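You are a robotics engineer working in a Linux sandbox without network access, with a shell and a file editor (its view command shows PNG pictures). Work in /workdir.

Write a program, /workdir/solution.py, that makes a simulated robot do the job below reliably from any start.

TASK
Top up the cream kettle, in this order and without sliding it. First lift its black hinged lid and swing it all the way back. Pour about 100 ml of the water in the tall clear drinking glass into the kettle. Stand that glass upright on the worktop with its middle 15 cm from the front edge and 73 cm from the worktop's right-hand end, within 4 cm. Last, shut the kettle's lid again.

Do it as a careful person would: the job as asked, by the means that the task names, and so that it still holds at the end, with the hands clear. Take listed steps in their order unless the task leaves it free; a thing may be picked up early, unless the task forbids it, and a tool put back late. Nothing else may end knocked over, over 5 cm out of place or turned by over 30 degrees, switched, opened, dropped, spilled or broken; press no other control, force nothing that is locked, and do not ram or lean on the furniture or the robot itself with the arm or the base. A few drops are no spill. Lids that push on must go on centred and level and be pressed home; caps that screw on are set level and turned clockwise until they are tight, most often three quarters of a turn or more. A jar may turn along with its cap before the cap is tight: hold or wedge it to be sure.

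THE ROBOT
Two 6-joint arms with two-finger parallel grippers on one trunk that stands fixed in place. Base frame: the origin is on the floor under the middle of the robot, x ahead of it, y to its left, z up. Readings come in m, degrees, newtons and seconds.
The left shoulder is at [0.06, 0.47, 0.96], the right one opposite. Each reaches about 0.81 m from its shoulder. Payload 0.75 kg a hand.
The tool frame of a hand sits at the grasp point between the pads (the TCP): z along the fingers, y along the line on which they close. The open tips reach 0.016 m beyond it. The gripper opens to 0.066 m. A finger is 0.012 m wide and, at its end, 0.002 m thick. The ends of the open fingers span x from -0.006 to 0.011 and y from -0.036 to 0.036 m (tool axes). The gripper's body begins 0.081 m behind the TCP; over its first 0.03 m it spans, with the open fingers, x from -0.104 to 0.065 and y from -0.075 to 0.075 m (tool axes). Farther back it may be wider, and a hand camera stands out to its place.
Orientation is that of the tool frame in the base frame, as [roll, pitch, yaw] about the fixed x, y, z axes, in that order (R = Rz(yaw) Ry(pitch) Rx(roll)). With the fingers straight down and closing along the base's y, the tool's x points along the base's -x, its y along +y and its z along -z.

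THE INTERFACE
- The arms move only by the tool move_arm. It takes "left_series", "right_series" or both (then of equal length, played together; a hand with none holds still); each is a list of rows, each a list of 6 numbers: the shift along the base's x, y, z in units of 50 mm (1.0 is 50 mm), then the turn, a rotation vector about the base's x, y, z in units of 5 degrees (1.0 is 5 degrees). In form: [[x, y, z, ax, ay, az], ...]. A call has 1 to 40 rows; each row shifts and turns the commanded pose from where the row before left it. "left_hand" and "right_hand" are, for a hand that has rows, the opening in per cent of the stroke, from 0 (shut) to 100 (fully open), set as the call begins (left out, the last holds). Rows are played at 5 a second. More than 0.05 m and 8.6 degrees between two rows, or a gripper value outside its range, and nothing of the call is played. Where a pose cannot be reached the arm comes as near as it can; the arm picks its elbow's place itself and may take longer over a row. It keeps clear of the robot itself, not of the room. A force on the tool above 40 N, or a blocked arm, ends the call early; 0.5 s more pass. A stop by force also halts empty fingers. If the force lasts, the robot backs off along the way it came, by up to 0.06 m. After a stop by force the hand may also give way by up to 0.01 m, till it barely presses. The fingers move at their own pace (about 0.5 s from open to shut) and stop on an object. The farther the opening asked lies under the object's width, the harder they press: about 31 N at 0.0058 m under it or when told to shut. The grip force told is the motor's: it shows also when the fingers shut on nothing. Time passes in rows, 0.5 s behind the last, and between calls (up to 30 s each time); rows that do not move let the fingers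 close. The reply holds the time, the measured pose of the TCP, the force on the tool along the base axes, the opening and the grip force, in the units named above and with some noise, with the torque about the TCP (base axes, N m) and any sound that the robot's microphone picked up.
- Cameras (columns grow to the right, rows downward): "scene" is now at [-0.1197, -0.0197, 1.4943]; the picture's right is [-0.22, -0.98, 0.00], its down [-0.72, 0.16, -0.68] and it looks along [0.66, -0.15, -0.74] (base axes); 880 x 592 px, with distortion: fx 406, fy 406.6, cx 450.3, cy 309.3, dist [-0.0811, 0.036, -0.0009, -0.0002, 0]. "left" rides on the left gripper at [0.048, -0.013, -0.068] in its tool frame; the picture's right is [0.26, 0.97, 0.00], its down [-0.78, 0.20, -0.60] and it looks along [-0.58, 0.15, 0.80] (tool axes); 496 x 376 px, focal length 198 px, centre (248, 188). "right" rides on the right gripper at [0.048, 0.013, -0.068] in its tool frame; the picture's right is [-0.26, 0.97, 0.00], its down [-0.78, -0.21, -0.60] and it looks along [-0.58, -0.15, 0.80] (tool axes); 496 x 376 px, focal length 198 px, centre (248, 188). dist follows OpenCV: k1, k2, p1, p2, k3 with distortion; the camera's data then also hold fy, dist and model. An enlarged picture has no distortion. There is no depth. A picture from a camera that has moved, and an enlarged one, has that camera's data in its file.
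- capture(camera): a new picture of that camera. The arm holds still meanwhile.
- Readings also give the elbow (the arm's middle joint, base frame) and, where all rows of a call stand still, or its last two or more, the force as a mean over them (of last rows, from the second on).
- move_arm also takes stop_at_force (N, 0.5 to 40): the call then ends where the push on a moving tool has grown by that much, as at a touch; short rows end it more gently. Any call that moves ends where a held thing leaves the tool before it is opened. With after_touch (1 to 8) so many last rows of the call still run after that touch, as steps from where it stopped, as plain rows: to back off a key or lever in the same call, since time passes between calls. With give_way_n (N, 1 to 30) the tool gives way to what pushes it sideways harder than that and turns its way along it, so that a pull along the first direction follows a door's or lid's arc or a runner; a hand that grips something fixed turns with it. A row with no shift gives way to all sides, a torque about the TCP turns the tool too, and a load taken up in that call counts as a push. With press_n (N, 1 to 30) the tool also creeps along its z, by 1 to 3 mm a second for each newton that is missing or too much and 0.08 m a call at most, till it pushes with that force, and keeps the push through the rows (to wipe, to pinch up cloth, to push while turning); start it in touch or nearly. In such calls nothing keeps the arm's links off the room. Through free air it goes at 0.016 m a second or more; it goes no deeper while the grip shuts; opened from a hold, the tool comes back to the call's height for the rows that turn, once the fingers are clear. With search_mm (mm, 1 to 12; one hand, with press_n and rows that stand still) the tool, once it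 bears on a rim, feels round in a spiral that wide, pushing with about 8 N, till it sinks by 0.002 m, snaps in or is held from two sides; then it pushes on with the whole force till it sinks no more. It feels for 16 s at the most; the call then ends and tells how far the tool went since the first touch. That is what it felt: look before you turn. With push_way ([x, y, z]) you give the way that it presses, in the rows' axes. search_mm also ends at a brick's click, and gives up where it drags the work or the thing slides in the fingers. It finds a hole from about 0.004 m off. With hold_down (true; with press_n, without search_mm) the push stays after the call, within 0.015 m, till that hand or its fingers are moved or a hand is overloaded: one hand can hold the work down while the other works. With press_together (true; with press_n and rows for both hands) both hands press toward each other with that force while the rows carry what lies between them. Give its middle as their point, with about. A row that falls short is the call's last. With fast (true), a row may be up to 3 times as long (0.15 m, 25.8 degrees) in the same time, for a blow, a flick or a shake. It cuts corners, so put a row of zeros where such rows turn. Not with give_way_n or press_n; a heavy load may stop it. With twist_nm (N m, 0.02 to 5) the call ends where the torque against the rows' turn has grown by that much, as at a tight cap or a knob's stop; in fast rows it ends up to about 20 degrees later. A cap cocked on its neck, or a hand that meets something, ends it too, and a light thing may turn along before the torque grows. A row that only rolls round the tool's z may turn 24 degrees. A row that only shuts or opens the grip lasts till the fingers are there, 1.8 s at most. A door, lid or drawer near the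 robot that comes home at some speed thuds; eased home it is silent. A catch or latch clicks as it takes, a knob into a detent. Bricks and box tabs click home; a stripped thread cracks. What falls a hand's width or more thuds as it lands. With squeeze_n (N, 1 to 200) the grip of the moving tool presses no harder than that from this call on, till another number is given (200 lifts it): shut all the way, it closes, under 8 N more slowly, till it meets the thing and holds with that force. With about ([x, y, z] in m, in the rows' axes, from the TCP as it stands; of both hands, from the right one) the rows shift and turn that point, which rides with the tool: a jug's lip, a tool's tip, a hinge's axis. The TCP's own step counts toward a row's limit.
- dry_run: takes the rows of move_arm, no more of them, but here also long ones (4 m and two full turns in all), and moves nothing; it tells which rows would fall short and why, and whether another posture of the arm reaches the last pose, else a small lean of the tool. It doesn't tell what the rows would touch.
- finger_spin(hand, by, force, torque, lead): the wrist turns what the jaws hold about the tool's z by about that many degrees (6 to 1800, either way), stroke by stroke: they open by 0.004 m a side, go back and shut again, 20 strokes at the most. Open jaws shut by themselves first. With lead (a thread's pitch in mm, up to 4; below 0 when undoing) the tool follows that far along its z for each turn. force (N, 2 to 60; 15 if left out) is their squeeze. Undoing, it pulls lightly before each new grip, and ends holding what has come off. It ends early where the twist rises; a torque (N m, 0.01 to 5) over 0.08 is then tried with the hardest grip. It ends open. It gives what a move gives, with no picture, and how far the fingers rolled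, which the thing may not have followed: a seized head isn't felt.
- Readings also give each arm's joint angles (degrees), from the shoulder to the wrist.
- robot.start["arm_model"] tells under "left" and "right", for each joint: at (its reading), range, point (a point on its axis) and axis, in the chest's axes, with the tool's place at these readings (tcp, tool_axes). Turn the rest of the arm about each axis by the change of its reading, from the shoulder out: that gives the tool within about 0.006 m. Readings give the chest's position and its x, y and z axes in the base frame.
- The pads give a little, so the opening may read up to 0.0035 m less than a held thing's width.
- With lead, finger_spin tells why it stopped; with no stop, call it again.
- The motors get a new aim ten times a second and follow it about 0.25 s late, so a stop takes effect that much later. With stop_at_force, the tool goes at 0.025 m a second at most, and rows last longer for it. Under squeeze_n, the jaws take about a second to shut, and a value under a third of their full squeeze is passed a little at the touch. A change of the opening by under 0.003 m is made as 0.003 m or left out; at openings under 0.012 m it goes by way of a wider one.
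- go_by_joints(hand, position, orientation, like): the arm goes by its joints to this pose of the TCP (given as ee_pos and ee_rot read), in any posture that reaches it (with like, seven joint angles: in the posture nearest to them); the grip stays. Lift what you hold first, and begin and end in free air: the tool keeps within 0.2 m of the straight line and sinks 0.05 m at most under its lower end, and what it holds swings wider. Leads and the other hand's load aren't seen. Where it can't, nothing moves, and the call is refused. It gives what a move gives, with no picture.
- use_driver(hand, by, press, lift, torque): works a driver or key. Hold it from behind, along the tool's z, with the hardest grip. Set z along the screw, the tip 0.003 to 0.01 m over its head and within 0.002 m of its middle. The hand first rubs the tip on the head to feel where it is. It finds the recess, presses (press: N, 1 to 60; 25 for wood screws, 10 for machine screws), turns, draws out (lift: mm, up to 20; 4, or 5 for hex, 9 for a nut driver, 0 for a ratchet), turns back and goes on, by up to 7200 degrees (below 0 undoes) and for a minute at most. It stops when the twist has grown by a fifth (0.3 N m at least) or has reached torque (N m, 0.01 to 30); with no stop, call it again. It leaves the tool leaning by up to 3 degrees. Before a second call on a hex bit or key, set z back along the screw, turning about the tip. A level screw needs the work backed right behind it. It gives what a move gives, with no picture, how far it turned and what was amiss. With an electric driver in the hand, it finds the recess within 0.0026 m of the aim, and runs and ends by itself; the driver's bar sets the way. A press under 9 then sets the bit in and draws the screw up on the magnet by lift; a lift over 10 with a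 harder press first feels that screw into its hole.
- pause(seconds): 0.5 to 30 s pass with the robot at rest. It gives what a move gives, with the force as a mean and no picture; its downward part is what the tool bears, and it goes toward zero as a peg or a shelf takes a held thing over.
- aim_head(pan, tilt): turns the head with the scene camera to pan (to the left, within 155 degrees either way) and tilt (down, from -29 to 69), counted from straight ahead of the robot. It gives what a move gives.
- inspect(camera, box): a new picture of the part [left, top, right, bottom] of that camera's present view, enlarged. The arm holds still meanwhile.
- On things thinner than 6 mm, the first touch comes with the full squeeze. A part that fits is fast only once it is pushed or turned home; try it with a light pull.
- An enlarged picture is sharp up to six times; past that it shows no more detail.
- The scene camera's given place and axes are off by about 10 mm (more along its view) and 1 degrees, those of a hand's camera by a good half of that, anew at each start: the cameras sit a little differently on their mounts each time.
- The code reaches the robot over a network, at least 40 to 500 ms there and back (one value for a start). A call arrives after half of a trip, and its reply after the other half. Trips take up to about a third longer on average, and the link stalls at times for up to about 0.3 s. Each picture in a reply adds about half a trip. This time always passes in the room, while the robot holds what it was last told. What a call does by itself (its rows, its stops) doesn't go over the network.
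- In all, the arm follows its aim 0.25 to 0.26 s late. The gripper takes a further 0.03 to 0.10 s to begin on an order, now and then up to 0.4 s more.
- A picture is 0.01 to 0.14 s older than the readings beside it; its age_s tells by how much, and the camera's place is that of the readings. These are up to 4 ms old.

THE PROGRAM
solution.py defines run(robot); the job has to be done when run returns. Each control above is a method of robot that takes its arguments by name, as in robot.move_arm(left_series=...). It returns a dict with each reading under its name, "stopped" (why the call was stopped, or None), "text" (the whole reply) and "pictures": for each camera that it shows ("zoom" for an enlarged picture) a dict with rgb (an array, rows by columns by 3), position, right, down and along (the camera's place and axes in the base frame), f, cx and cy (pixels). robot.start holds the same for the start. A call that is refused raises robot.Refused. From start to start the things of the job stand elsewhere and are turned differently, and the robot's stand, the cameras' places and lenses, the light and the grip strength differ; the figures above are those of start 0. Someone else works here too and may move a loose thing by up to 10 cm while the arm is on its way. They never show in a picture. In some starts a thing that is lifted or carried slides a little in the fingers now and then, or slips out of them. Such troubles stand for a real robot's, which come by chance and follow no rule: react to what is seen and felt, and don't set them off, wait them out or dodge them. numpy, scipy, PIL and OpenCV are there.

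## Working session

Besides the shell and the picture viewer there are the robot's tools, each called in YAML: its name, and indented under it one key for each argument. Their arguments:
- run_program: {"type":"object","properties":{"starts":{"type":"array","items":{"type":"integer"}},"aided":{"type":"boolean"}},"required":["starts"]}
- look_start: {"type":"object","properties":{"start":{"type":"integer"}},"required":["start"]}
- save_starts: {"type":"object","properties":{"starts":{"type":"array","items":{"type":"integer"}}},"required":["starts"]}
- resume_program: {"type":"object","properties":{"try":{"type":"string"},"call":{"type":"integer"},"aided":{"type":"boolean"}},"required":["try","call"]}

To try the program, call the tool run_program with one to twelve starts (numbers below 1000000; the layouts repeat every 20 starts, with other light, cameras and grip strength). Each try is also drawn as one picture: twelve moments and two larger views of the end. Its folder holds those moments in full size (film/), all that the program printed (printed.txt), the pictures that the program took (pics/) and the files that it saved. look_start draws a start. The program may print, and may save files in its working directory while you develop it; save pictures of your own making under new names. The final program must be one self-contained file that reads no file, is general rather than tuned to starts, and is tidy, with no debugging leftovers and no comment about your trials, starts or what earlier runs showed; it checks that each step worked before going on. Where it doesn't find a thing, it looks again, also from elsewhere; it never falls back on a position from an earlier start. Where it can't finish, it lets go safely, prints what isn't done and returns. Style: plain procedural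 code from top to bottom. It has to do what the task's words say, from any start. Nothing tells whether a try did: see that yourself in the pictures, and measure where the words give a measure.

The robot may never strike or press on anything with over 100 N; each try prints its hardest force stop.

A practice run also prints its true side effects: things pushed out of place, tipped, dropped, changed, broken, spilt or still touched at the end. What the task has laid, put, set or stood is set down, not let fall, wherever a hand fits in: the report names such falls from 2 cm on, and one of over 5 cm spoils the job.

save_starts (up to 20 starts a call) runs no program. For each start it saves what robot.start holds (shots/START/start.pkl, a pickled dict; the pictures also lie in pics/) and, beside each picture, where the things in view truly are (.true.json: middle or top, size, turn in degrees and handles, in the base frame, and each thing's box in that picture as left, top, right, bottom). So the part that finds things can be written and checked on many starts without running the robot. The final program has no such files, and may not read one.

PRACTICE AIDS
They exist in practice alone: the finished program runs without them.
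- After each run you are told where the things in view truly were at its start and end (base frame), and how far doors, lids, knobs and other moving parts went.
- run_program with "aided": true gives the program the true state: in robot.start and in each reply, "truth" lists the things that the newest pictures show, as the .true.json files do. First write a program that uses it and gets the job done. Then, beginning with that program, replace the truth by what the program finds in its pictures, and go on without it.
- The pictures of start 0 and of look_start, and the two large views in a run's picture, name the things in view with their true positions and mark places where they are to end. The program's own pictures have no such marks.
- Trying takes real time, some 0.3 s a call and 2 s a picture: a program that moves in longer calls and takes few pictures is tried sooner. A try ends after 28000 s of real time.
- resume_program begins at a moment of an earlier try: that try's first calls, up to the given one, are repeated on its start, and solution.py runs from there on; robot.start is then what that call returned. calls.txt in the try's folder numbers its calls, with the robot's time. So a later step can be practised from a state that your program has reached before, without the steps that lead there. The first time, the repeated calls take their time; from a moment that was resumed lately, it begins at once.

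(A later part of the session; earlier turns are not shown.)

```bash
cd /workdir; cat src/c_vision.py src/d_find.py
```

```text
# ---------------------------------------------------------------- fitting outlines to pictures
# A shape is a function of the eye's place in the shape's own frame and of one free measure.
# It returns strokes: points, directions along the outline, directions toward the brighter side,
# which points show, and whether the stroke is a thin dark line instead of an edge.
# A placing is [x, y, z, yaw, lean about x, lean about y, free measure].

def project(cam, P):
    d = np.asarray(P, float) - cam["position"]
    depth = np.maximum(d @ cam["along"], 1e-3)
    x, y = d @ cam["right"] / depth, d @ cam["down"] / depth
    if cam.get("dist") is not None:
        k1, k2, p1, p2, k3 = cam["dist"]
        r2 = np.minimum(x * x + y * y, 2.5)
        s = 1 + k1 * r2 + k2 * r2 ** 2 + k3 * r2 ** 3
        x, y = x * s + 2 * p1 * x * y + p2 * (r2 + 2 * x * x), y * s + p1 * (r2 + 2 * y * y) + 2 * p2 * x * y
    return np.stack([cam["cx"] + cam["f"] * x, cam["cy"] + cam.get("fy", cam["f"]) * y], -1)


def camera_axes(cam):
    return np.stack([cam["right"], cam["down"], cam["along"]], 1)


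def with_pose(cam, position, axes):
    return {**cam, "position": position, "right": axes[:, 0], "down": axes[:, 1], "along": axes[:, 2]}


def pixels_per_metre(cam, P):
    return cam["f"] / max(np.median((P - cam["position"]) @ cam["along"]), 0.02)


def shades(cam, blur, channels=(0, 1, 2)):
    """Log brightness, smoothed, with the masked parts blanked."""
    kept, key = cam.setdefault("shades", {}), (round(blur, 1), *channels)
    if key not in kept:
        image = np.log(cam["rgb"][..., channels].astype(np.float32).mean(2) + 20)
        kept[key] = cv2.GaussianBlur(image, (0, 0), key[0])
        if "mask" in cam:
            kept[key][cam["mask"]] = np.nan
    return kept[key]


def sample(image, uv):
    rows = np.clip(uv, -9, 9999).reshape(-1, uv.shape[-2], 2).astype(np.float32)
    return np.concatenate([cv2.remap(image, rows[k:k + 30000], None, cv2.INTER_LINEAR, borderValue=np.nan)
                           for k in range(0, len(rows), 30000)]).reshape(uv.shape[:-1])


def axes_of(placing):
    return rotation([placing[4], placing[5], 0]) @ turn(Z, placing[3])


def outline(cam, shape, placing):
    """The shape's points in the room and in the picture, their normals there, and their kinds."""
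    R = axes_of(placing)
    strokes = shape((cam["position"] - placing[:3]) @ R, placing[6])
    P, T, N = (np.concatenate([np.broadcast_to(s[k], s[0].shape) for s in strokes]) @ R.T for k in range(3))
    shows, line = (np.concatenate([np.broadcast_to(s[k], len(s[0])) for s in strokes]) for k in (3, 4))
    P = P + placing[:3]
    uv = project(cam, P)
    normal = unit(project(cam, P + 1e-3 * unit(T)) - uv)[:, ::-1] * [-1, 1]
    normal *= np.sign(((project(cam, P + 1e-3 * unit(N)) - uv) * normal).sum(1))[:, None]
    return P, uv, normal, shows, line


def contrast(cam, uv, normal, line, width, scale):
    """How strongly the picture shows the wanted edge or dark line at the pixels uv[..., point, 2]."""
    found = np.zeros(uv.shape[:-1], np.float32)
    if not line.all():
        image, at, step = shades(cam, max(0.7, width / 2)), uv[..., ~line, :], normal[~line] * max(1.0, width)
        found[..., ~line] = sample(image, at + step) - sample(image, at - step)
    if line.any():
        image, at = shades(cam, max(0.6, 0.0005 * scale), [2]), uv[..., line, :]
        step = normal[line] * max(1.8, 0.0025 * scale)
        found[..., line] = np.minimum(sample(image, at + step), sample(image, at - step)) - sample(image, at)
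    return found


def search(cam, shape, placing, moves, width, cap=0.35):
    """Scores for the shape after each of the moves: a shift, and perhaps a small turn in degrees.
    Each point that should show counts for or against it. width is the slack in metres, cap the
    contrast that counts in full."""
    P, _, normal, shows, line = outline(cam, shape, placing)
    scale = pixels_per_metre(cam, P)
    if not shows.any():
        return np.zeros(len(moves))
    P, normal, line = P[shows], normal[shows], line[shows]
    scores = []
    for part in np.array_split(moves, len(moves) // 8000 + 1):
        there = P if part.shape[1] == 3 else placing[:3] + (P - placing[:3]) @ flip(rotation(part[:, 3:]))
        found = contrast(cam, project(cam, there + part[:, None, :3]), normal, line, width * scale, scale) / cap
        scores.append((np.clip(np.nan_to_num(found), np.where(line, 0, -1), 1) - 0.4).sum(1))
    return np.concatenate(scores)


def fit(cam, shape, first, expected, spread, reaches):
    """Draws the shape onto the picture's edges, starting from the placing first and held to the
    expected one within the spread. Returns the placing and, for each point that should show,
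    whether the picture bears it out (NaN where it is hidden or out of the picture)."""
    x, spread = np.array(first, float), np.asarray(spread, float)
    for reach in reaches:
        P, uv, normal, shows, line = outline(cam, shape, x)
        scale = pixels_per_metre(cam, P)
        step = max(0.4, reach * scale / 20)
        offsets = np.arange(-20, 21) * step
        found = contrast(cam, uv + offsets[:, None, None] * normal, normal, line, 2 * step, scale)
        shows = shows & np.isfinite(found[20])
        found = np.nan_to_num(found)
        peak = np.clip((found * np.exp(-0.5 * (offsets[:, None] / (16 * step)) ** 2)).argmax(0), 1, 39)
        a, b, c = (found[peak + k, np.arange(len(uv))] for k in (-1, 0, 1))
        shift = offsets[peak] + step * np.clip(0.5 * (a - c) / np.minimum(a - 2 * b + c, -1e-6), -1, 1)
        target = uv + normal * shift[:, None]
        trust = np.clip(b / 0.25, 0, 1) * (b > 0.04) * shows
        slack = max(reach * scale / 4, 0.6)

        def misses(placing):
            return ((outline(cam, shape, placing)[1] - target) * normal).sum(1)

        for _ in range(3):
            miss = misses(x)
            slope = np.stack([(misses(x + 0.01 * d) - miss) * 100 for d in np.diag(spread)], 1)
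            weight = trust / (2 * slack * (1 + (miss / slack) ** 2)) ** 2
            x -= spread * np.linalg.solve(slope.T @ (slope * weight[:, None]) + np.eye(len(x)),
                                          slope.T @ (weight * miss) + (x - expected) / spread)
    return x, np.where(shows, (np.abs(misses(x)) < max(0.001 * scale, 1)) & (trust > 0.25), np.nan)


def share(borne_out):
    """The part of the points in view that the picture bears out; too few in view count as missing."""
    return np.nansum(borne_out) / max(np.isfinite(borne_out).sum(), min(0.4 * len(borne_out), 50))


def support(borne_out):
    """By how much the points that the picture bears out outweigh those that it does not."""
    return np.nansum(borne_out - 0.4)


def shifted(placing, move):
    move = np.r_[move, 0, 0, 0]
    return placing + np.r_[move[:3], move[5], move[3:5], 0]


# ---------------------------------------------------------------- shapes

def arc(radius, z, degrees):
    """Points of a level circle, the directions along it and the directions outward."""
    a = np.radians(degrees)
    out = np.stack([np.cos(a), np.sin(a), 0 * a], 1)
    return out * np.reshape(radius, (-1, 1)) + np.reshape(z, (-1, 1)) * Z, np.cross(Z, out), out


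def straight(a, b, brighter, count, first=0.05, last=0.95, shows=True):
    a, b = np.array(a), np.array(b)
    return a + (b - a) * np.linspace(first, last, count)[:, None], b - a, np.array(brighter, float), shows, False


def glass_shape(eye, depth):
    """The rim, about the origin, and the water's surface this far below it."""
    around = np.arange(0, 360, 7.5)
    return [(*arc(RIM_R, 0, around), True, True), (*arc(BORE_R, -depth, around), True, False)]


def rim_shape(eye, _):
    return glass_shape(eye, 0)[:1]


def water_shape(eye, depth):
    return glass_shape(eye, depth)[1:]


def finger_shape(eye, _):
    """The open fingers' edges, about the place that the hand camera should have on its mount."""
    strokes = []
    for s in ([1, 1, 1], [1, -1, 1]):
        top, low = np.array([0.0093, 0.0347, 0.016]) * s, np.array([-0.0006, 0.0333, 0.016]) * s
        strokes += [straight(top, np.multiply([0.0234, 0.061, -0.05], s), X, 16, 0.04, 0.4),
                    straight(low, np.multiply([-0.0231, 0.0393, -0.05], s), np.multiply([-1, -1, 0], s), 16, 0.04, 0.7),
                    straight(top - Y * s * 0.0012, low, np.multiply([0, -1, 1], s), 6, 0.2, 0.8)]
    return [(stroke[0] - [0.0475, 0, -0.0678], *stroke[1:]) for stroke in strokes]


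def sight_is_free(P, eye, distance_to):
    way = P[:, None] + np.linspace(0.012, 0.2, 32)[:, None] * unit(eye - P)[:, None]
    return distance_to(way).min(1) > 0


def body_strokes(eye):
    """The cream body's two sides, and the black ring at its foot."""
    toward, away = bearing(eye), np.hypot(eye[0], eye[1])
    z = np.linspace(0.04, 0.165, 14)
    lean = (0.0819 - 0.112 * eye[2]) / away
    strokes = []
    for s in (1, -1):
        P, _, out = arc(0.0819 - 0.112 * z, z, toward + s * np.degrees(np.arccos(np.clip(lean, -1, 1))) + 0 * z)
        strokes.append((P, Z - 0.112 * out, -out, lean < 0.9, False))
    front, low_enough = np.linspace(-60, 60, 21), eye[2] - 0.01 < 1.6 * (away - 0.07)
    return strokes + [(*arc(0.0785, 0.0145, toward + front)[:2], Z, np.cos(np.radians(front)) > lean + 0.1, False),
                      (*arc(0.0779, 0, toward + front), low_enough, False)]


def dome_strokes(eye):
    """The shut lid's outline: its flat dome behind, the steel band in front, and its straight edge."""
    around, axes = np.linspace(-128, 128, 49), np.array([0.059, 0.009])
    P, T, out = arc(axes[0], 0.198, around)
    N = unit(np.cross(T, eye - P))
    reach = unit(np.c_[(N * out).sum(1), N[:, 2]] * axes) * axes
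    dome, band = arc(reach[:, 0], 0.198 + reach[:, 1], around)[0], arc(0.0589, 0.194, around)[0]
    shows, z = sees_into_spout(eye), 0.201 if eye[0] > -0.04 else 0.1955
    return [(np.where(((dome - band) * N).sum(1, keepdims=True) > 0, dome, band), T, N, True, False),
            straight([-0.043, -0.024, z], [-0.043, 0.024, z], X, 10, shows=shows),
            *(straight([-0.0425, s * 0.032, 0.1995], [-0.0425, s * 0.04, 0.1995], -X, 4, shows=shows and eye[0] > -0.1)
              for s in (1, -1))]


def sees_into_spout(eye):
    return eye[0] < 0.1 * abs(eye[1]) or eye[2] - RIM_Z > np.hypot(eye[0], eye[1])


def spout_and_handle_strokes(eye):
    """The dark inside of the spout, and the handle."""
    strokes = [straight([-0.05, s * 0.026, 0.194], [-0.068, s * 0.0126, 0.194], [-1, s, 0], 10, shows=sees_into_spout(eye))
               for s in (1, -1)]
    bend = np.radians([0, 30, 60, 90])
    x = np.r_[0.072, 0.088, 0.1003 + 0.022 * np.sin(bend), np.linspace(0.123, 0.1263, 6), 0.097 + 0.03 * np.cos(bend)]
    z = np.r_[0.1772, 0.1782, 0.1573 + 0.022 * np.cos(bend), np.linspace(0.145, 0.0834, 6), 0.0711 - 0.03 * np.sin(bend)]
    core = np.stack([x, 0 * x, z], 1)
    T = np.gradient(core, axis=0)
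    for s in (1, -1):
        out = s * unit(np.cross(T, eye - core))
        P = core + 0.0111 * out
        shows = sight_is_free(P, eye, lambda Q: to_corner(np.hypot(Q[..., 0], Q[..., 1]) - 0.083 + 0.1 * Q[..., 2],
                                                          Q[..., 2] - 0.204))
        strokes.append((P, T, out, shows, False))
    return strokes


def lid_edge(radius, z, front):
    """Points round the lid at one height, which is cut straight in front, as for arc."""
    side, half = np.linspace(50, np.degrees(np.arccos(front / radius)) - 2, 14), np.sqrt(radius ** 2 - front ** 2)
    cut = np.broadcast_arrays(*straight([front, -half, z], [front, half, z], -X, 14)[:3])
    return [np.vstack(pair) for pair in zip(arc(radius, z, np.r_[-side, side]), cut)]


def lid_strokes(eye, lid):
    """The lid's own outline when it stands at this angle: its rounded edge, or the plug under it."""
    swing = turn(Y, lid)
    (edge, T, out), plug = lid_edge(0.0565, 0.198, -0.038), lid_edge(0.051, 0.189, -0.034)[0]
    N = unit(np.cross(T, (eye - HINGE) @ swing + HINGE - edge))
    N *= np.sign((N * out).sum(1))[:, None]
    edge = edge + 0.002 * N
    P = np.where(((edge - plug) * N).sum(1, keepdims=True) > 0, edge, plug)
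    return [((P - HINGE) @ swing.T + HINGE, T @ swing.T, N @ swing.T, True, False)]


def about_top(strokes):
    return [(stroke[0] - Z * RIM_Z, *stroke[1:]) for stroke in strokes]


def kettle_shape(eye, lid):
    """The kettle about the middle of its mouth, with the lid at this angle."""
    eye = eye + Z * RIM_Z
    strokes = body_strokes(eye) + spout_and_handle_strokes(eye)
    if lid < 20:
        return about_top(strokes + dome_strokes(eye))
    strokes.append((*arc(MOUTH_R, 0.1945, np.linspace(-128, 128, 49)), True, False))
    strokes = [(P, T, N, shows & sight_is_free(P, eye, lambda Q: to_lid(Q, LID_OPEN) - 0.003), line)
               for P, T, N, shows, line in strokes]
    return about_top(strokes + lid_strokes(eye, lid))


def jug_shape(eye, _):
    """What looks alike however the kettle is turned: its body, and the dark top's near edge."""
    eye = eye + Z * RIM_Z
    return about_top(body_strokes(eye) + [(*arc(0.058, 0.1935, bearing(eye) + np.linspace(-70, 70, 15)), True, False)])


def fittings_shape(eye, lid):
    """What tells how the kettle is turned."""
    eye = eye + Z * RIM_Z
    return about_top(spout_and_handle_strokes(eye) + (lid_strokes(eye, lid) if lid >= 20 else dome_strokes(eye)[1:]))


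# ---------------------------------------------------------------- finding things in pictures

def remounted(cam, error):
    """The head camera with the error of its mount, a shift and a turn in its own axes, made good."""
    A = camera_axes(cam)
    return with_pose(cam, cam["position"] + A @ error[:3], A @ rotation(error[3:]))


def top_view(cam, xs, ys, channels=(0, 1, 2)):
    """The picture as seen from straight above the worktop; rows go along x, columns along y."""
    return sample(shades(cam, 0.6, channels), project(cam, grid(xs, ys, [WORKTOP_Z]).reshape(len(xs), len(ys), 3)))


def worktop_corner(cam):
    """The front edge, a dark band between the orange cupboards and the top, and the right end."""
    xs, ys = np.arange(0.1, 0.55, 0.002), np.arange(-0.3, 0.2, 0.005)
    light = np.ma.median(np.ma.masked_invalid(top_view(cam, xs, ys)), 1)
    orange = np.ma.median(np.ma.masked_invalid(top_view(cam, xs, ys, [0]) - top_view(cam, xs, ys, [2])), 1)
    band = (light[20:] - light[16:-4] + light[:-20] - light[4:-16] + 3 * (orange[:-20] - orange[20:])).filled(0)
    k = band.argmax() + 10
    k += (light[k + 2:k + 22] - light[k:k + 20]).argmax() + 1
    edge = xs[k] - 0.015
    xs, ys = edge + np.arange(0.03, 0.25, 0.004), np.arange(-0.85, -0.3, 0.002)
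    light = np.ma.median(np.ma.masked_invalid(top_view(cam, xs, ys)), 0)
    orange = np.ma.median(np.ma.masked_invalid(top_view(cam, xs, ys, [0]) - top_view(cam, xs, ys, [2])), 0)
    step = (light[6:] - light[:-6] + 2 * (orange[6:] - orange[:-6])).filled(0)
    return (edge, ys[step.argmax() + 3]) if band.max() > 0.4 and step.max() > 0.15 else None


def head_mount_error(cams):
    """The error of the head camera's mount under which its pictures of the worktop agree."""
    xs, ys = np.arange(0.3, 0.7, 0.002), np.arange(-0.55, 0.6, 0.002)
    views = [top_view(cam, xs, ys) for cam in cams]
    grain = [np.uint8(np.clip(128 + 500 * np.nan_to_num(v - cv2.GaussianBlur(v, (0, 0), 4)), 0, 255)) for v in views]
    matches = []
    for i in range(len(cams)):
        both = cv2.erode(np.uint8(np.isfinite(views[i] + views[i - 1])), np.ones((41, 41)), borderValue=0)
        here = cv2.goodFeaturesToTrack(grain[i], 400, 0.002, 10, mask=both)
        if here is not None:
            there, tracked, _ = cv2.calcOpticalFlowPyrLK(grain[i], grain[i - 1], here, None)
            matches.append([(cam, (np.c_[[xs[0], ys[0]] + 0.002 * px[:, 0, ::-1], np.full(len(px), WORKTOP_Z)]
                                   - cam["position"])[tracked[:, 0] > 0] @ camera_axes(cam))
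                            for cam, px in ((cams[i], here), (cams[i - 1], there))])

    def misses(error, slack):
        out = [error / spread]
        for (first, a), (second, b) in matches:
            first, second = remounted(first, error), remounted(second, error)
            ray = a @ camera_axes(first).T
            seen = (first["position"] + ray * (WORKTOP_Z - first["position"][2]) / ray[:, 2:]
                    - second["position"]) @ camera_axes(second)
            out.append((seen[:, :2] / seen[:, 2:] - b[:, :2] / b[:, 2:]).ravel() * second["f"] / slack)
        return np.concatenate(out)

    error, spread = np.zeros(6), np.array([0.01, 0.01, 0.015, 1, 1, 1])
    for slack in (3, 1, 0.4, 0.25):
        error = least_squares(misses, error, loss="cauchy", x_scale=spread, args=(slack,)).x
    return error


def likely_places(cam, room, shape, height, step, count):
    """The best few places on the worktop for a round shape at this height, best first."""
    shifts = grid(np.arange(0.02, 0.4, step), np.arange(-0.06, 0.06, step), [0])
    middles = [np.array([room["edge"], y, WORKTOP_Z + height]) for y in room["end"] + np.arange(0.06, 1.0, 0.12)]
    scores = np.concatenate([search(cam, shape, np.r_[m, 0, 0, 0, 0], shifts, step) for m in middles])
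    places = np.concatenate([m + shifts for m in middles])
    found = []
    for _ in range(count):
        found.append(places[scores.argmax()])
        scores[np.linalg.norm(places - found[-1], axis=1) < 0.04] = -np.inf
    return found


def kettle_in_zoom(cam, top):
    """The kettle's placing near this place of its mouth, and the share of its outline that shows."""
    x = np.r_[top, 0, 0, 0, 0]
    x = fit(cam, jug_shape, x, x, [0.02, 0.02, 0.004, 10, 0.4, 0.4, 1], (0.012, 0.006, 0.003))[0]
    yaws = np.arange(-180, 180, 4)
    scores = np.array([[search(cam, fittings_shape, np.r_[x[:3], yaw, x[4:6], lid], np.zeros((1, 3)), 0.004)[0]
                        for yaw in yaws] for lid in (0, LID_OPEN)]).max(0)
    peaks = [k for k in np.argsort(-scores) if scores[k] >= np.roll(scores, 3 - k)[:7].max()]
    fits = [fit(cam, kettle_shape, np.r_[x[:3], yaw, x[4:6], lid], np.r_[top, yaw, 0, 0, lid],
                [0.02, 0.02, 0.004, 10, 0.4, 0.4, 8 if lid else 0.01], (0.012, 0.008, 0.005, 0.003, 0.002))
            for yaw in yaws[peaks[:3]] for lid in (0, LID_OPEN)]
    x, borne_out = max(fits, key=lambda f: np.nansum(f[1] - 0.5))
    return x, share(borne_out)


def around(cam, place, span, step, distances):
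    """Shifts within the span across the line of sight to this place, at these distances along it."""
    ahead = unit(place - cam["position"])
    across = unit(np.cross(ahead, Z))
    sideways = np.arange(-span, span + 1e-6, step)
    return grid(sideways, sideways, distances) @ [across, np.cross(ahead, across), ahead]


def without_arms(cam, balls):
    """The enlarged picture with all that is black and lies near these balls masked."""
    light = cv2.GaussianBlur(cam["rgb"].mean(2).astype(np.float32), (0, 0), 2)
    near = np.zeros(light.shape, np.uint8)
    for middle, radius in balls:
        if (middle - cam["position"]) @ cam["along"] > 0.1:
            reach = (radius + 0.02) * pixels_per_metre(cam, middle[None])
            cv2.circle(near, [int(v) for v in project(cam, middle)], int(reach), 1, -1)
    dark = near * (light < 0.5 * np.percentile(light, 70))
    dark = cv2.dilate(cv2.erode(dark, np.ones((11, 11))), np.ones((23, 23)))
    return {**cam, "mask": dark > 0, "shades": {}}


def rim_in_zoom(cam, expected, span, lean):
    """The placing of a glass whose rim lies within the span of the expected one, and leans from it
    by about so many degrees; and the share of the rim that shows. The picture says little of its distance."""
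    shifts = around(cam, expected[:3], span, 0.001, [0])
    x = shifted(expected, shifts[search(cam, rim_shape, expected, shifts, 0.001).argmax()])
    x, borne_out = fit(cam, rim_shape, x, x, [0.0015] * 3 + [1, lean, lean, 1], (0.003, 0.002, 0.0015, 0.001))
    return x, share(borne_out)


def water_in_zoom(cam, x, lean, depths):
    """How far below the rim of the upright glass x the water lies, and the share of its edge that shows."""
    across = unit(np.cross(x[:3] - cam["position"], Z))
    down = -axes_of(x)[:, 2]
    shifts = grid(np.linspace(-0.002, 0.002, 9) * lean, np.arange(*depths, 0.001)) @ [across, down]
    x = np.r_[x[:6], 0]
    x[6] = shifts[search(cam, water_shape, x, shifts, 0.001, 0.2).argmax()] @ down
    x, borne_out = fit(cam, glass_shape, x, x, [0.003] * 3 + [1, lean, lean, 0.05], (0.004, 0.003, 0.002, 0.001))
    return x, share(np.split(borne_out, 2)[1])


def rings_shown(borne_out):
    return sum(share(ring) for ring in np.split(borne_out, 2))


def glass_from_hand(cam, expected, span, lean):
    """Fits a glass whose water level is known to a hand camera's picture. Either ring is sought
    first, and then the glass is swayed about that ring till the other one fits too."""
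    shifts = around(cam, expected[:3], span, 0.0015, np.linspace(-span, span, 11))
    leanings = [shifted(expected, np.r_[0, 0, 0, tip]) for tip in grid(*[[-1.3 * lean, 0, 1.3 * lean]] * 2)]
    tips = grid(np.linspace(-span, span, 7) / 2, *[np.linspace(-2.4, 2.4, 21) * lean] * 2, [0])
    fits = []
    for ring, below in ((rim_shape, 0), (water_shape, expected[6])):
        scores = np.array([search(cam, ring, x, shifts, 0.0015, 0.25) for x in leanings])
        k, i = np.unravel_index(scores.argmax(), scores.shape)
        x = fit(cam, ring, shifted(leanings[k], shifts[i]), expected, [span] * 3 + [1, lean, lean, 1e-4], (0.003, 0.002))[0]
        middle = x[:3] - axes_of(x)[:, 2] * below
        x = np.r_[middle + axes_of(expected)[:, 2] * below, expected[3:]]
        moves = np.c_[tips[:, :1] * unit(middle - cam["position"]) + np.cross(np.radians(tips[:, 1:]), x[:3] - middle), tips[:, 1:]]
        x = shifted(x, moves[(search(cam, glass_shape, x, moves, 0.0015, 0.25) - (tips[:, 1:] ** 2).sum(1) / lean ** 2 / 2).argmax()])
        fits.append(fit(cam, glass_shape, x, expected, [span] * 3 + [1, lean, lean, 0.002], (0.004, 0.003, 0.002, 0.001)))
    return max(fits, key=lambda f: rings_shown(f[1]))


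def glass_in_fingers(cam, last, pads):
    """The placing of a held glass, which may have slid since it was last seen. It has to lie between
    the pads, and the farther it seems to have gone, the better the picture has to bear that out."""
    fits = []
    for slide, span, lean in ((0, 0.003, 0.5), (0.004, 0.006, 1.5), (0.016, 0.009, 2), (0.032, 0.012, 3), (0.056, 0.015, 4)):
        x, borne_out = glass_from_hand(cam, shifted(last, -axes_of(last)[:, 2] * slide), span, lean)
        doubt, least = (14, 10) if np.linalg.norm((x - last)[:3]) > 0.01 else (4 * bool(slide), 5)
        if not slide or np.linalg.norm(np.cross(pads - x[:3], axes_of(x)[:, 2])) < 0.009:
            fits.append((support(borne_out) - doubt, x if support(borne_out) > least else last))
        if fits[0][0] > 12:
            break
    dbg('supports', [round(float(f[0])) for f in fits])
    return max(fits, key=lambda f: f[0])[1]


def nominal_mount(hand):
    """Where the hand camera should sit in the tool frame, and its axes there."""
    side = INWARD[hand]
    right = unit([-0.2588 * side, 0.9659, 0])
    along = unit([-0.5760, -0.1543 * side, 0.8027])
    along = unit(along - right * (along @ right))
    return np.array([0.0475, 0.0131 * side, -0.0678]), np.stack([right, np.cross(along, right), along], 1)


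def hand_mount(hand, picture):
    """The hand camera's true place and axes in the tool frame, from the open fingers in its
    picture, and the share of their edges that bears this out."""
    place, axes = nominal_mount(hand)
    cam = with_pose({**picture, "shades": {}}, place, axes)
    expected = np.r_[place * [1, 0, 1], 0, 0, 0, 0]
    shifts = grid(*[np.arange(-0.024, 0.0241, 0.002)] * 3)
    x = shifted(expected, shifts[search(cam, finger_shape, expected, shifts, 0.002, 0.6).argmax()])
    x, borne_out = fit(cam, finger_shape, x, expected, [0.005] * 3 + [0.4] * 4, (0.004, 0.002, 0.001))
    return expected[:3] + axes_of(x).T @ (place - x[:3]), axes_of(x).T @ axes, share(borne_out)


def from_hand(hand, picture, mount):
    """A hand camera's picture with its true mount, and with the open fingers masked."""
    place, axes = nominal_mount(hand)
    R = camera_axes(picture) @ axes.T
    tcp = picture["position"] - R @ place
    cam = with_pose(picture, tcp + R @ mount[0], R @ mount[1])
    finger = np.array([[.0115, .0347, .018], [-.002, .032, .018], [-.025, .037, -.05], [-.02, .09, -.05],
                       [.03, .07, -.045], [.021, .048, -.02]])
    mask = np.zeros(picture["rgb"].shape[:2], np.uint8)
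    for s in (1, -1):
        cv2.fillPoly(mask, [np.int32(project(cam, tcp + finger * [1, s, 1] @ R.T))], 1)
    return {**cam, "mask": mask > 0, "shades": {}}


def kettle_from_hand(cam, expected, last):
    """The kettle's placing as a hand camera sees it, and the share of its outline that shows.
    It is sought near where it last seemed to be, and all round the expected placing."""
    shifts, fits = grid(*[np.arange(-0.036, 0.0361, 0.004)] * 3), []
    leanings = [shifted(expected, np.r_[0, 0, 0, tip]) for tip in [np.zeros(3), *grid(*[[-3, 3]] * 3)]]
    for x in [last] + [shifted(x, shifts[search(cam, kettle_shape, x, shifts, 0.004).argmax()]) for x in leanings]:
        for size in (1, 0.5):
            moves = DICE.normal(size=(2000, 6)) * np.repeat([0.003, 2], 3) * size
            x = shifted(x, moves[search(cam, kettle_shape, x, moves, 0.003 * size).argmax()])
        fits.append(fit(cam, kettle_shape, x, expected, [0.02] * 3 + [3.5] * 3 + [0.01], (0.008, 0.005, 0.003, 0.002)))
    x, borne_out = max(fits, key=lambda f: support(f[1]))
    return x, share(borne_out)
```

```bash
cd /workdir; cat src/b_plan.py src/e_move.py src/z_dbg.py src/mk.sh
```

```text
# ---------------------------------------------------------------- planning

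def best_of(ease_of, gap_of, bonus, need_gap, enough_ease=20):
    """Picks among candidate paths. ease_of is [posture, candidate]; gap_of(indices) gives the
    candidates' least gaps. Returns the score, the candidate and the wrist posture, or None."""
    hope = np.minimum(ease_of.max(0), enough_ease) + bonus
    order = np.argsort(-hope)[:np.isfinite(hope).sum()]
    best = None
    for part in np.array_split(order, len(order) // 60 + 1):
        if not len(part) or (best and best[0] >= hope[part[0]]):
            break
        gap = gap_of(part)
        score = np.where(gap > 0, hope[part] - 30 * np.maximum(1 - gap / need_gap, 0), -np.inf)
        if np.isfinite(score.max()) and (not best or score.max() > best[0]):
            i = part[score.argmax()]
            best = (score.max(), i, ease_of[:, i].argmax())
    return best


def only(ease_of, posture):
    """Rules out the other wrist posture, unless posture is None."""
    if posture is not None:
        ease_of[1 - posture] = -np.inf
    return ease_of


def knob_path(room, options, angles):
    """Tool poses that ride on the knob. An option gives the fingers' azimuth and pitch with the
    lid shut, and how far toward their tips the knob lies."""
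    K = turn(Z, room["yaw"])
    R = turn(K[:, 1], angles) @ tool_axes(options[..., 0], options[..., 1])[..., None, :, :]
    knob = room["kettle"] + (HINGE + turn(Y, angles) @ (KNOB - HINGE)) @ K.T
    return knob - R[..., 2] * options[..., 2, None, None], R


def aloof(p, R):
    """The same poses drawn back and up, from where the hand camera sees the kettle."""
    return p - R[..., 2] * 0.04 + Z * 0.025, R


def plan_opening(room, hand):
    """How this hand can take the knob and swing the lid: (score, option, posture) or None."""
    options = grid(bearing(room["kettle"] - SHOULDER[hand]) + np.arange(-70, 71, 4.),
                   (10, 13, 16, 20, 24, 30, 36), (0.002, 0.008))
    angles = np.linspace(0, LID_OPEN, 8)
    p, R = knob_path(room, options, angles)
    above = aloof(p, R)[0]

    def gap_of(i):
        P, r = arm_balls(hand, p[i], R[i], hand_balls(0.021))
        K = in_kettle(room, P)
        d = np.minimum(to_body(K) - 0.004, to_lid(K, angles[:, None], False))
        return np.minimum(1000 * (np.minimum(d, to_room(room, P) - 0.02) - r).min((1, 2)),
                          gaps(room, hand, above[i], R[i], hand_balls(0.066)).min(1) - 14)

    best = best_of(ease(hand, np.concatenate([above[:, ::-1], p], 1), np.concatenate([R[:, ::-1], R], 1)), gap_of,
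                   -0.3 * np.abs(options[:, 1] - 22) - 600 * options[:, 2], 4, 26)
    return best and (best[0], options[best[1]], best[2])


def sweep_path(room, options):
    """Tool poses that take the fingertips from behind the raised lid to above the kettle's middle.
    An option gives the fingers' azimuth and pitch, and how far to the side they pass."""
    way = grid(np.linspace(0.125, 0.015, 4), [0], [0.275]) + options[..., 2, None, None] * Y
    p = room["kettle"] + way @ turn(Z, room["yaw"]).T
    return p, np.broadcast_to(tool_axes(options[..., 0], options[..., 1])[..., None, :, :], p.shape + (3,))


def plan_shutting(room, hand):
    """How this hand can tip the lid shut: (score, option, posture) or None."""
    options = grid(bearing(room["kettle"] - SHOULDER[hand]) + np.arange(-70, 71, 5.), np.arange(-14, 57, 7.),
                   np.linspace(-0.036, 0.036, 5))
    p, R = sweep_path(room, options)
    best = best_of(ease(hand, p, R), lambda i: np.minimum(gaps(room, hand, p[i, 0], R[i, 0], hand_balls(0)),
                                                          gaps({**room, "lid": 0}, hand, p[i], R[i], hand_balls(0)).min(1)),
                   -0.05 * np.abs(options[:, 1] - 25) - 100 * np.abs(options[:, 2]), 28)
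    return best and (best[0], options[best[1]], best[2])


def choose_hand(room, plan):
    """The hand for which this planner finds the better way, its option and its wrist's posture."""
    found = [(*best, hand) for hand in HANDS for best in [plan(room, hand)] if best]
    if not found:
        raise Trouble("neither hand can reach the lid")
    _, option, posture, hand = max(found, key=lambda way: way[0])
    return hand, option, posture


def side_hold():
    """Pose of the glass in the tool frame when it is gripped from the side."""
    R = tool_axes(0, GRIP_PITCH)
    return -R.T @ Z * GRIP_HEIGHT, R.T


def carrying(hold, foot, axes):
    """The tool pose that puts the held glass's foot and axes here."""
    R = axes @ hold[1].T
    return foot - R @ hold[0], R


def pour_path(room, hold, option, tilts):
    """Tool poses that bring the lip over the kettle while tilting the glass. An option gives the
    fingers' azimuth, the side to which the foot swings, the tilt axis's skew, the lip's place over
    the mouth, and its shift from there when upright; both toward the foot, toward the arm and up."""
    option, tilts = np.asarray(option)[..., None, :], np.asarray(tilts)
    azimuth, side = option[..., 0], np.sign(option[..., 1])
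    axis = turn(Z, azimuth + option[..., 2])[..., 0]
    foot_way = side[..., None] * np.cross(Z, axis)
    tip = turn(axis, side * tilts)
    shift = option[..., 3:6] + option[..., 6:9] * np.clip(1 - tilts[:, None] / 58, 0, 1) ** [2, 2, 1]
    lip = (room["kettle"] + Z * (RIM_Z + shift[..., 2:]) + foot_way * (STREAM_THROW + shift[..., :1])
           - axis * shift[..., 1:2])
    return carrying(hold, lip - apply(tip, Z * GLASS_H - foot_way * GLASS_R), tip @ turn(Z, azimuth))


def plan_pour(room, grip, hold):
    """How the glass can be poured from with this grip: the score and the option for pour_path."""
    hand, way, posture = grip
    low, high = np.array([[-10, -1, -25, -0.02, -0.02, 0.04, 0, 0, 0], [70, 1, 25, 0.02, 0.02, 0.085, 0.14, 0.08, 0.14]])
    found = (-np.inf, None, None)
    for stride in (1, 1, 0.2, 0.15, 0.1, 0.07):
        if stride == 1 or found[1] is None:
            drawn = DICE.uniform(low, high, (1500, 9))
        else:
            drawn = np.clip(found[2] + stride * (high - low) * DICE.normal(size=(500, 9)), low, high)
        options = np.c_[bearing(room["kettle"] - SHOULDER[hand]) + way * INWARD[hand] * drawn[:, 0], drawn[:, 1:]]
        p, R = pour_path(room, hold, options, [0, 10, 20, 30, 40, 50, 60, 72, 84])
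        roll = arm_joints(hand, p[:, 0], R[:, 0])[0][posture, :, 3]
        margin = np.where(roll * way * (1 - 2 * posture) > 10, only(ease(hand, p, R), posture), -np.inf)
        bonus = (9 + 3 * way - 0.1 * np.abs(drawn[:, 2]) - (np.hypot(drawn[:, 3], drawn[:, 4]) / 0.012) ** 2
                 - 200 * drawn[:, 5] - drawn[:, 6:] @ [5, 5, 20])
        best = best_of(np.where(np.minimum(margin, 20) + bonus > found[0], margin, -np.inf),
                       lambda i: gaps({**room, "glass": None}, hand, p[i], R[i], loaded_balls(hold)).min(1), bonus, 24)
        if best and best[0] > found[0]:
            found = best[0], options[best[1]], drawn[best[1]]
    return found[:2]


def side_path(foot, azimuth):
    """Poses from which the hand looks at an upright glass, far and near, the grip and the lift."""
    R = tool_axes(azimuth, GRIP_PITCH)[..., None, :, :]
    back, up = np.array([[0.08, 0.045, 0, 0], [0.085, 0.003, 0, LIFT]])[..., None]
    p = foot[..., None, :] + Z * (GRIP_HEIGHT + up) - turn(Z, azimuth)[..., None, :, 0] * back
    return p, np.broadcast_to(R, p.shape + (3,))


def side_access(room, hand, way, feet):
    """How easily the hand takes or leaves the glass at these places, and from which azimuths;
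    both as [posture, place]."""
    offsets = np.arange(10, 81, 7.)
    azimuths = bearing(feet - SHOULDER[hand])[:, None] + way * INWARD[hand] * offsets
    p, R = side_path(feet[:, None], azimuths)
    margin = ease(hand, p, R)
    gap, easy = np.zeros(azimuths.shape), np.isfinite(margin.max(0))
    gap[easy] = gaps({**room, "glass": None}, hand, p[easy], R[easy], hand_balls(0.066)).min(1)
    bonus = -0.03 * np.abs(offsets - (35, 60, 15)[room["troubles"] % 3]) - (way < 0)
    score = np.where(gap > 0, np.minimum(margin, 20) - 30 * np.maximum(1 - gap / 30, 0) + bonus, -np.inf)
    return score.max(-1), azimuths[np.arange(len(feet)), score.argmax(-1)]


def goal_of(room):
    return np.array([room["edge"] + GOAL_FROM_EDGE, room["end"] + GOAL_FROM_END, WORKTOP_Z])


def free_places(room):
    """Where the glass may stand for a while, in sight and apart from its goal, and how good each is."""
    feet = grid(room["edge"] + np.arange(0.055, 0.24, 0.02), room["end"] + np.arange(0.15, 0.9, 0.02), [WORKTOP_Z])
    K = in_kettle(room, feet[:, None] + Z * np.array([[0.02], [0.08], [0.15]]))
    to_kettle = np.minimum(to_body(K), to_lid(K, room["lid"])).min(1) - GLASS_R
    in_sight = sight_is_free(K[:, 0], in_kettle(room, room["eye"]), lambda Q: to_body(Q) - GLASS_R)
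    worth = 20 - 400 * np.maximum(0.05 - to_kettle, 0) - 200 * np.maximum(room["edge"] + 0.08 - feet[:, 0], 0)
    keep = in_sight & (to_kettle > 0.025) & (np.linalg.norm(feet - goal_of(room), axis=1) > 0.07)
    return feet[keep], worth[keep]


def plan_carry(room, to_pour, grip=None):
    """The next leg of the glass's way, either to a hand that can pour or to the goal. The way may
    lead over free places, where one grip leaves the glass and another takes it.
    Returns the grip and where that leaves the glass; None stands for pouring."""
    free, worth = free_places(room)
    feet, worth = np.vstack([free, goal_of(room), room["stood"]]), np.r_[worth, -np.inf, -np.inf]
    access = np.concatenate([side_access(room, hand, way, feet)[0] for hand, way, _ in GRIPS[::2]])
    access[:, :-2] = np.minimum(access[:, :-2], worth[:-2] + 0.1 * access[:, :-2])
    pouring = np.array([plan_pour(room, g, side_hold())[0] if to_pour else -np.inf for g in GRIPS])
    standing = np.full(len(feet), -np.inf)
    standing[-2] = -np.inf if to_pour else np.inf
    for _ in range(3):
        leaving = np.minimum(access, standing) - 3 * np.linalg.norm(feet - room["stood"], axis=1)
        holding = np.maximum(pouring, leaving.max(1))
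        standing[:-2] = np.minimum(access, holding[:, None]).max(0)[:-2] - RELAY_COST
    taking = np.minimum(access[:, -1], holding) if grip is None else np.where([g == grip for g in GRIPS], holding, -np.inf)
    k = taking.argmax()
    if not np.isfinite(taking[k]):
        raise Trouble("no hand can bring the glass where it has to go")
    dbg('carry plan', GRIPS[k], taking[k], 'pour', pouring[k], feet[leaving[k].argmax()], access[k, -1], access[k, leaving[k].argmax()])
    return GRIPS[k], None if pouring[k] >= holding[k] else feet[leaving[k].argmax()]


def plan_route(room, hand, posture, start, end, balls, others=(), foot=None):
    """A smooth path between two poses that is easy for the arm and clear of the room. Its turns
    stray from the shortest only about the vertical, so a glass stays upright. Given the place of
    that glass's foot in the tool frame, the path keeps it low over the worktop where it can."""
    def paths(bends, steps):
        t = np.linspace(0, 1, steps)[:, None]
        stray = np.hstack([9 * t * (1 - t) ** 3, 15 * (t * (1 - t)) ** 2, 9 * t ** 3 * (1 - t)]) @ bends
        return (start[0] + t * (end[0] - start[0]) + stray[..., :3],
                turn(Z, stray[..., 3]) @ rotation(t * turn_between(start[1], end[1])) @ start[1])

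    found, strides = (-np.inf, np.zeros((3, 4))), [0.08, 0.15, 0.3, 0.6, 1, 0.3]
    for _ in range(40):
        stride = strides.pop() if np.isfinite(found[0]) else np.linspace(0, 1.2, 300)[:, None, None]
        drawn = DICE.normal(size=(300, 3, 4)) * [0.07, 0.05, 0.07, 18] * (DICE.random((300, 1, 4)) < 0.6)
        bends = found[1] + stride * drawn
        p, R = paths(bends, 25)
        steps = np.linalg.norm(np.diff(p, axis=1), axis=-1)
        wanted = np.full(p.shape[:2], 40.0)
        for pose in (start, end):
            there = gaps(room, hand, *pose, balls, others)
            wanted = np.minimum(wanted, there + 250 * np.linalg.norm(p - pose[0], axis=-1))
        bonus = -15 * steps.sum(1) - 0.02 * np.abs(bends[:, :, 3]).sum(1)
        if foot is not None:
            feet = (p + R @ foot)[:, 1:]
            exposed = np.maximum(feet[..., 2] - WORKTOP_Z - LIFT, 2 * (room["edge"] + 0.04 - feet[..., 0]))
            bonus -= 30 * (steps * np.clip(exposed / 0.04, 0, 1)).sum(1)
        margin = only(ease(hand, p[:, 1:], R[:, 1:]), posture)
        best = best_of(np.where(np.minimum(margin, 20) + bonus > found[0], margin, -np.inf),
                       lambda i: (gaps(room, hand, p[i], R[i], balls, others) - wanted[i]).min(1) + 25, bonus, 25)
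        if best and best[0] > found[0]:
            found = best[0], bends[best[1]]
        if not strides:
            return paths(found[1], 60)
    raise Trouble(f"the {hand} arm has no clear way")


def folded(q):
    """The joints with the arm folded up out of the way and the wrist left as it is."""
    return np.r_[5, -40, 110, q[3:]]


def held_at_tilt(degrees):
    """Millilitres that stay in the glass at this tilt."""
    across = np.linspace(-1, 1, 201) * BORE_R
    depth = np.clip(GLASS_H - FLOOR_H - (BORE_R - across) * np.tan(np.radians(degrees))[..., None], 0, None)
    return 1e6 * (depth * 2 * np.sqrt(BORE_R ** 2 - across ** 2)).sum(-1) * BORE_R / 100


def tilt_that_leaves(millilitres):
    tilts = np.linspace(88, 0, 177)
    return np.interp(millilitres, held_at_tilt(tilts), tilts)


def volume_at(depth):
    """Millilitres in the upright glass when the water lies this far below the rim."""
    return 1e6 * np.pi * BORE_R ** 2 * (GLASS_H - FLOOR_H - depth)


def depth_of(millilitres):
    return GLASS_H - FLOOR_H - millilitres / (1e6 * np.pi * BORE_R ** 2)


# ---------------------------------------------------------------- moving and looking

def call(bot, name, **arguments):
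    """Calls the robot, and keeps its readings and what it heard."""
    try:
        reply = getattr(bot["robot"], name)(**arguments)
    except bot["robot"].Refused as refusal:
        raise Trouble(f"{name} was refused: {refusal}") from refusal
    bot["now"] = {**bot["now"], **reply}
    bot["heard"] += "".join(line for line in reply["text"].splitlines() if "heard" in line)
    return reply


def pose(bot, hand):
    return (np.array(bot["now"][hand + "_ee_pos"]),
            Rotation.from_euler("xyz", bot["now"][hand + "_ee_rot"], degrees=True).as_matrix())


def joints(bot, hand):
    return np.delete(bot["now"][hand + "_joint angles"], 2)


def posture_of(bot, hand):
    return int(joints(bot, hand)[4] < 0)


def width(bot, hand):
    return bot["now"][hand + "_gripper_width"]


def against_friction(bot, hand, p, R):
    """The path with each joint sent ahead by its play wherever it turns back, and by its sag."""
    q, _, wrist, _ = arm_joints(hand, p, R)
    q, held_out = q[posture_of(bot, hand)], np.linalg.norm((wrist - SHOULDER[hand])[:, :2], axis=1)
    p, R, first = p.copy(), R.copy(), bot["play"][hand]
    for k in range(1, len(p)):
        bot["play"][hand] = np.clip(bot["play"][hand] + np.clip((q[k] - q[k - 1]) / 0.03, -1, 1), -1, 1)
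        lead = JOINT_PLAY * (bot["play"][hand] - first)
        lead[1] -= SHOULDER_SAG * (held_out[k] - held_out[0])
        plain, ahead = arm_pose(hand, q[k]), arm_pose(hand, q[k] + lead)
        p[k], R[k] = p[k] + ahead[0] - plain[0], ahead[1] @ plain[1].T @ R[k]
    return p, R


def play(bot, hand, p, R, speed, rate, **options):
    """Takes the tool from where it is through the poses, easing in and out. speed and rate are the
    metres and degrees that a row may have. Returns why it was stopped, or None."""
    here, axes = pose(bot, hand)
    p, R = np.vstack([here, p]), np.concatenate([axes[None], np.reshape(R, (-1, 3, 3))])
    shifts, turns = np.diff(p, axis=0), turn_between(R[:-1], R[1:])
    effort = np.maximum(np.linalg.norm(shifts, axis=1) / speed, np.linalg.norm(turns, axis=1) / rate) + 1e-6
    count = int(effort.sum()) + 3
    pace = np.minimum(np.minimum(np.arange(count) + 1, count - np.arange(count)), 3)
    pace = np.r_[0, pace, [0] * min(count // 5, 3)]
    at = np.interp(np.cumsum(pace) / pace.sum() * effort.sum(), np.cumsum(np.r_[0, effort]), np.arange(len(p)))
    k = np.minimum(at.astype(int), len(shifts) - 1)
    part = (at - k)[:, None]
    P, Q = against_friction(bot, hand, p[k] + part * shifts[k], rotation(part * turns[k]) @ R[k])
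    rows = np.hstack([np.diff(P, axis=0) / 0.05, turn_between(Q[:-1], Q[1:]) / 5])
    for first in range(0, len(rows), 40):
        stopped = call(bot, "move_arm", **{hand + "_series": rows[first:first + 40].tolist()}, **options)["stopped"]
        if stopped:
            bot["play"][hand] = np.array([0, 1, 1, 0, 0, 0.0])
            return stopped
    dbg_move(bot, hand, here, axes, p[-1], R[-1])


def follow(bot, hand, p, R, speed=0.03, rate=6.0):
    """The same for a move that has to reach its end."""
    stopped = play(bot, hand, p, R, speed, rate)
    if stopped:
        raise Trouble(f"the {hand} arm was stopped: {stopped}")
    if np.linalg.norm(pose(bot, hand)[0] - np.reshape(p, (-1, 3))[-1]) > 0.035:
        raise Trouble(f"the {hand} arm did not get where it was sent")


def settle(bot, hand, p, R, within=(3, 3, 3), tries=4, speed=0.012):
    """Goes to the pose, to within so many millimetres along each of the tool's axes."""
    for _ in range(tries):
        here, axes = pose(bot, hand)
        if (1000 * np.abs((p - here) @ R) < within).all() and np.linalg.norm(turn_between(axes, R)) < 1.5:
            break
        follow(bot, hand, p, R, speed, 4.0)


def set_grip(bot, hand, opening):
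    call(bot, "move_arm", **{hand + "_series": [[0.0] * 6] * 4, hand + "_hand": opening})


def balls_of(bot, hand):
    """The arm as it stands, as a list of middles and radii."""
    return list(zip(*arm_balls(hand, *pose(bot, hand), hand_balls(width(bot, hand)))))


def go_by_joints(bot, hand, q):
    p, R = arm_pose(hand, q)
    bot["play"][hand] = np.clip(bot["play"][hand] + q - joints(bot, hand), -1, 1)
    call(bot, "go_by_joints", hand=hand, position=p.tolist(), like=np.insert(q, 2, 0).tolist(),
         orientation=Rotation.from_matrix(R).as_euler("xyz", degrees=True).tolist())


def travel(bot, room, hand, end, posture, opening):
    """Moves an empty hand through free air to the pose. If its wrist has to be set another way for
    that, this is done first with the arm folded; where there is no direct way, by a straight wrist."""
    set_grip(bot, hand, opening)
    wanted = folded(arm_joints(hand, *end)[0][posture])
    if np.abs(wanted - joints(bot, hand))[3:].max() > 60 or wanted[4] * joints(bot, hand)[4] < 0:
        fold(bot, room, hand)
        try:
            go_by_joints(bot, hand, wanted)
        except Trouble:
            dbg('REFUSED', joints(bot, hand), wanted)
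            for q in (folded(joints(bot, hand)), wanted):
                go_by_joints(bot, hand, np.r_[q[:4], 8 * np.sign(q[4]), q[5]])
            go_by_joints(bot, hand, wanted)
    fly(bot, room, hand, end)


def fly(bot, room, hand, end):
    p, R = plan_route(room, hand, posture_of(bot, hand), pose(bot, hand), end, hand_balls(width(bot, hand)),
                      balls_of(bot, OTHER[hand]))
    follow(bot, hand, p[1:], R[1:])


def is_folded(bot, hand):
    return np.abs(folded(joints(bot, hand)) - joints(bot, hand)).max() < 25


def fold(bot, room, hand):
    """Takes an empty hand up and back, clear of the work and of the head camera's view."""
    if not is_folded(bot, hand):
        fly(bot, room, hand, arm_pose(hand, folded(joints(bot, hand))))


def head_picture(bot):
    bot["view"] = remounted(call(bot, "capture", camera="scene")["pictures"]["scene"], bot["head"])
    return bot["view"]


def aim_head(bot, pan, tilt):
    call(bot, "aim_head", pan=float(pan), tilt=float(tilt))
    return head_picture(bot)


def head_zoom(bot, place, reach):
    """An enlarged picture of all within the reach of this place."""
    for _ in range(2):
        view = bot["view"]
        middle, half = project(view, place), reach * pixels_per_metre(view, place[None])
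        size = np.array(view["rgb"].shape[1::-1])
        if (middle > half).all() and (middle < size - half).all():
            break
        way = unit(place - view["position"])
        aim_head(bot, bearing(way), np.clip(-np.degrees(np.arcsin(way[2])), -25, 65))
    box = np.r_[np.maximum(middle - half, 0), np.minimum(middle + half, size)]
    return remounted(call(bot, "inspect", camera="scene", box=[int(v) for v in box])["pictures"]["zoom"], bot["head"])


def hand_picture(bot, hand):
    return from_hand(hand, call(bot, "capture", camera=hand)["pictures"][hand], bot["mount"][hand])


def offset_of(bot, hand, seen, expected):
    """How far the tool's read place lies from its true one, and the turn from its true axes to its
    read ones, given where its camera sees a thing whose true placing is the expected one."""
    turned = axes_of(seen) @ axes_of(expected).T
    here = pose(bot, hand)[0]
    return here - expected[:3] - turned.T @ (here - seen[:3]), turned


_n=[0]; _calls=[0]; _log=[]
_call=call
def call(bot,name,**a):
    _calls[0]+=1; r=_call(bot,name,**a)
    if r.get('stopped'): dbg('STOPPED',name,r['stopped'])
    return r
def dbg(*a,pic=None):
    np.set_printoptions(suppress=True,precision=4,linewidth=200)
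    t=' '.join((str(round(float(v),3)) if isinstance(v,(float,np.floating)) else str(v)) for v in a).replace('np.float64','').replace('array','')
    if pic:
        _n[0]+=1; cam,shape,x=pic; im=np.clip(255*(cam['rgb']/255)**0.75,0,255).astype(np.uint8)
        if shape:
            P,uv,n,shows,line=outline(cam,shape,x)
            for u in uv[shows]:
                if np.all(np.abs(u)<5000): cv2.circle(im,tuple(int(v) for v in np.round(u*16)),int(im.shape[1]/32),(0,255,0),-1,cv2.LINE_AA,4)
        cv2.imwrite(f'd{_n[0]:02d}_{a[0].replace(" ","_")}.jpg',im[...,::-1]); t=f'd{_n[0]:02d} '+t
        import pickle; pickle.dump(({k:(np.uint8(v) if k=='rgb' else v) for k,v in cam.items() if k!='shades'},x,_calls[0]),open(f'd{_n[0]:02d}.pkl','wb'))
    with open('log.txt','a') as f: f.write(f'[{_calls[0]}] {t}\n')
def dbg_move(bot,hand,p0,R0,p,R):
    k=posture_of(bot,hand); q0,q1,q=(arm_joints(hand,*x)[0][k] for x in ((p0,R0),(p,R),pose(bot,hand)))
    with open('moves.txt','a') as f: f.write(f"[{_calls[0]}] {hand} d {np.linalg.norm(p-p0)*1000:.0f} err {((pose(bot,hand)[0]-p)*1000).round(1)} q {q.round()[:3]} dq {(q1-q0).round(1)} qerr {(q-q1).round(2)} F {np.linalg.norm(bot['now'][hand+'_ft_force']):.0f} spare {arm_joints(hand,p,R)[3]*1000:.0f}\n")
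#!/bin/bash
cd /workdir/src && cat [a-z]_*.py > ../solution.py && python3 -m py_compile ../solution.py
```

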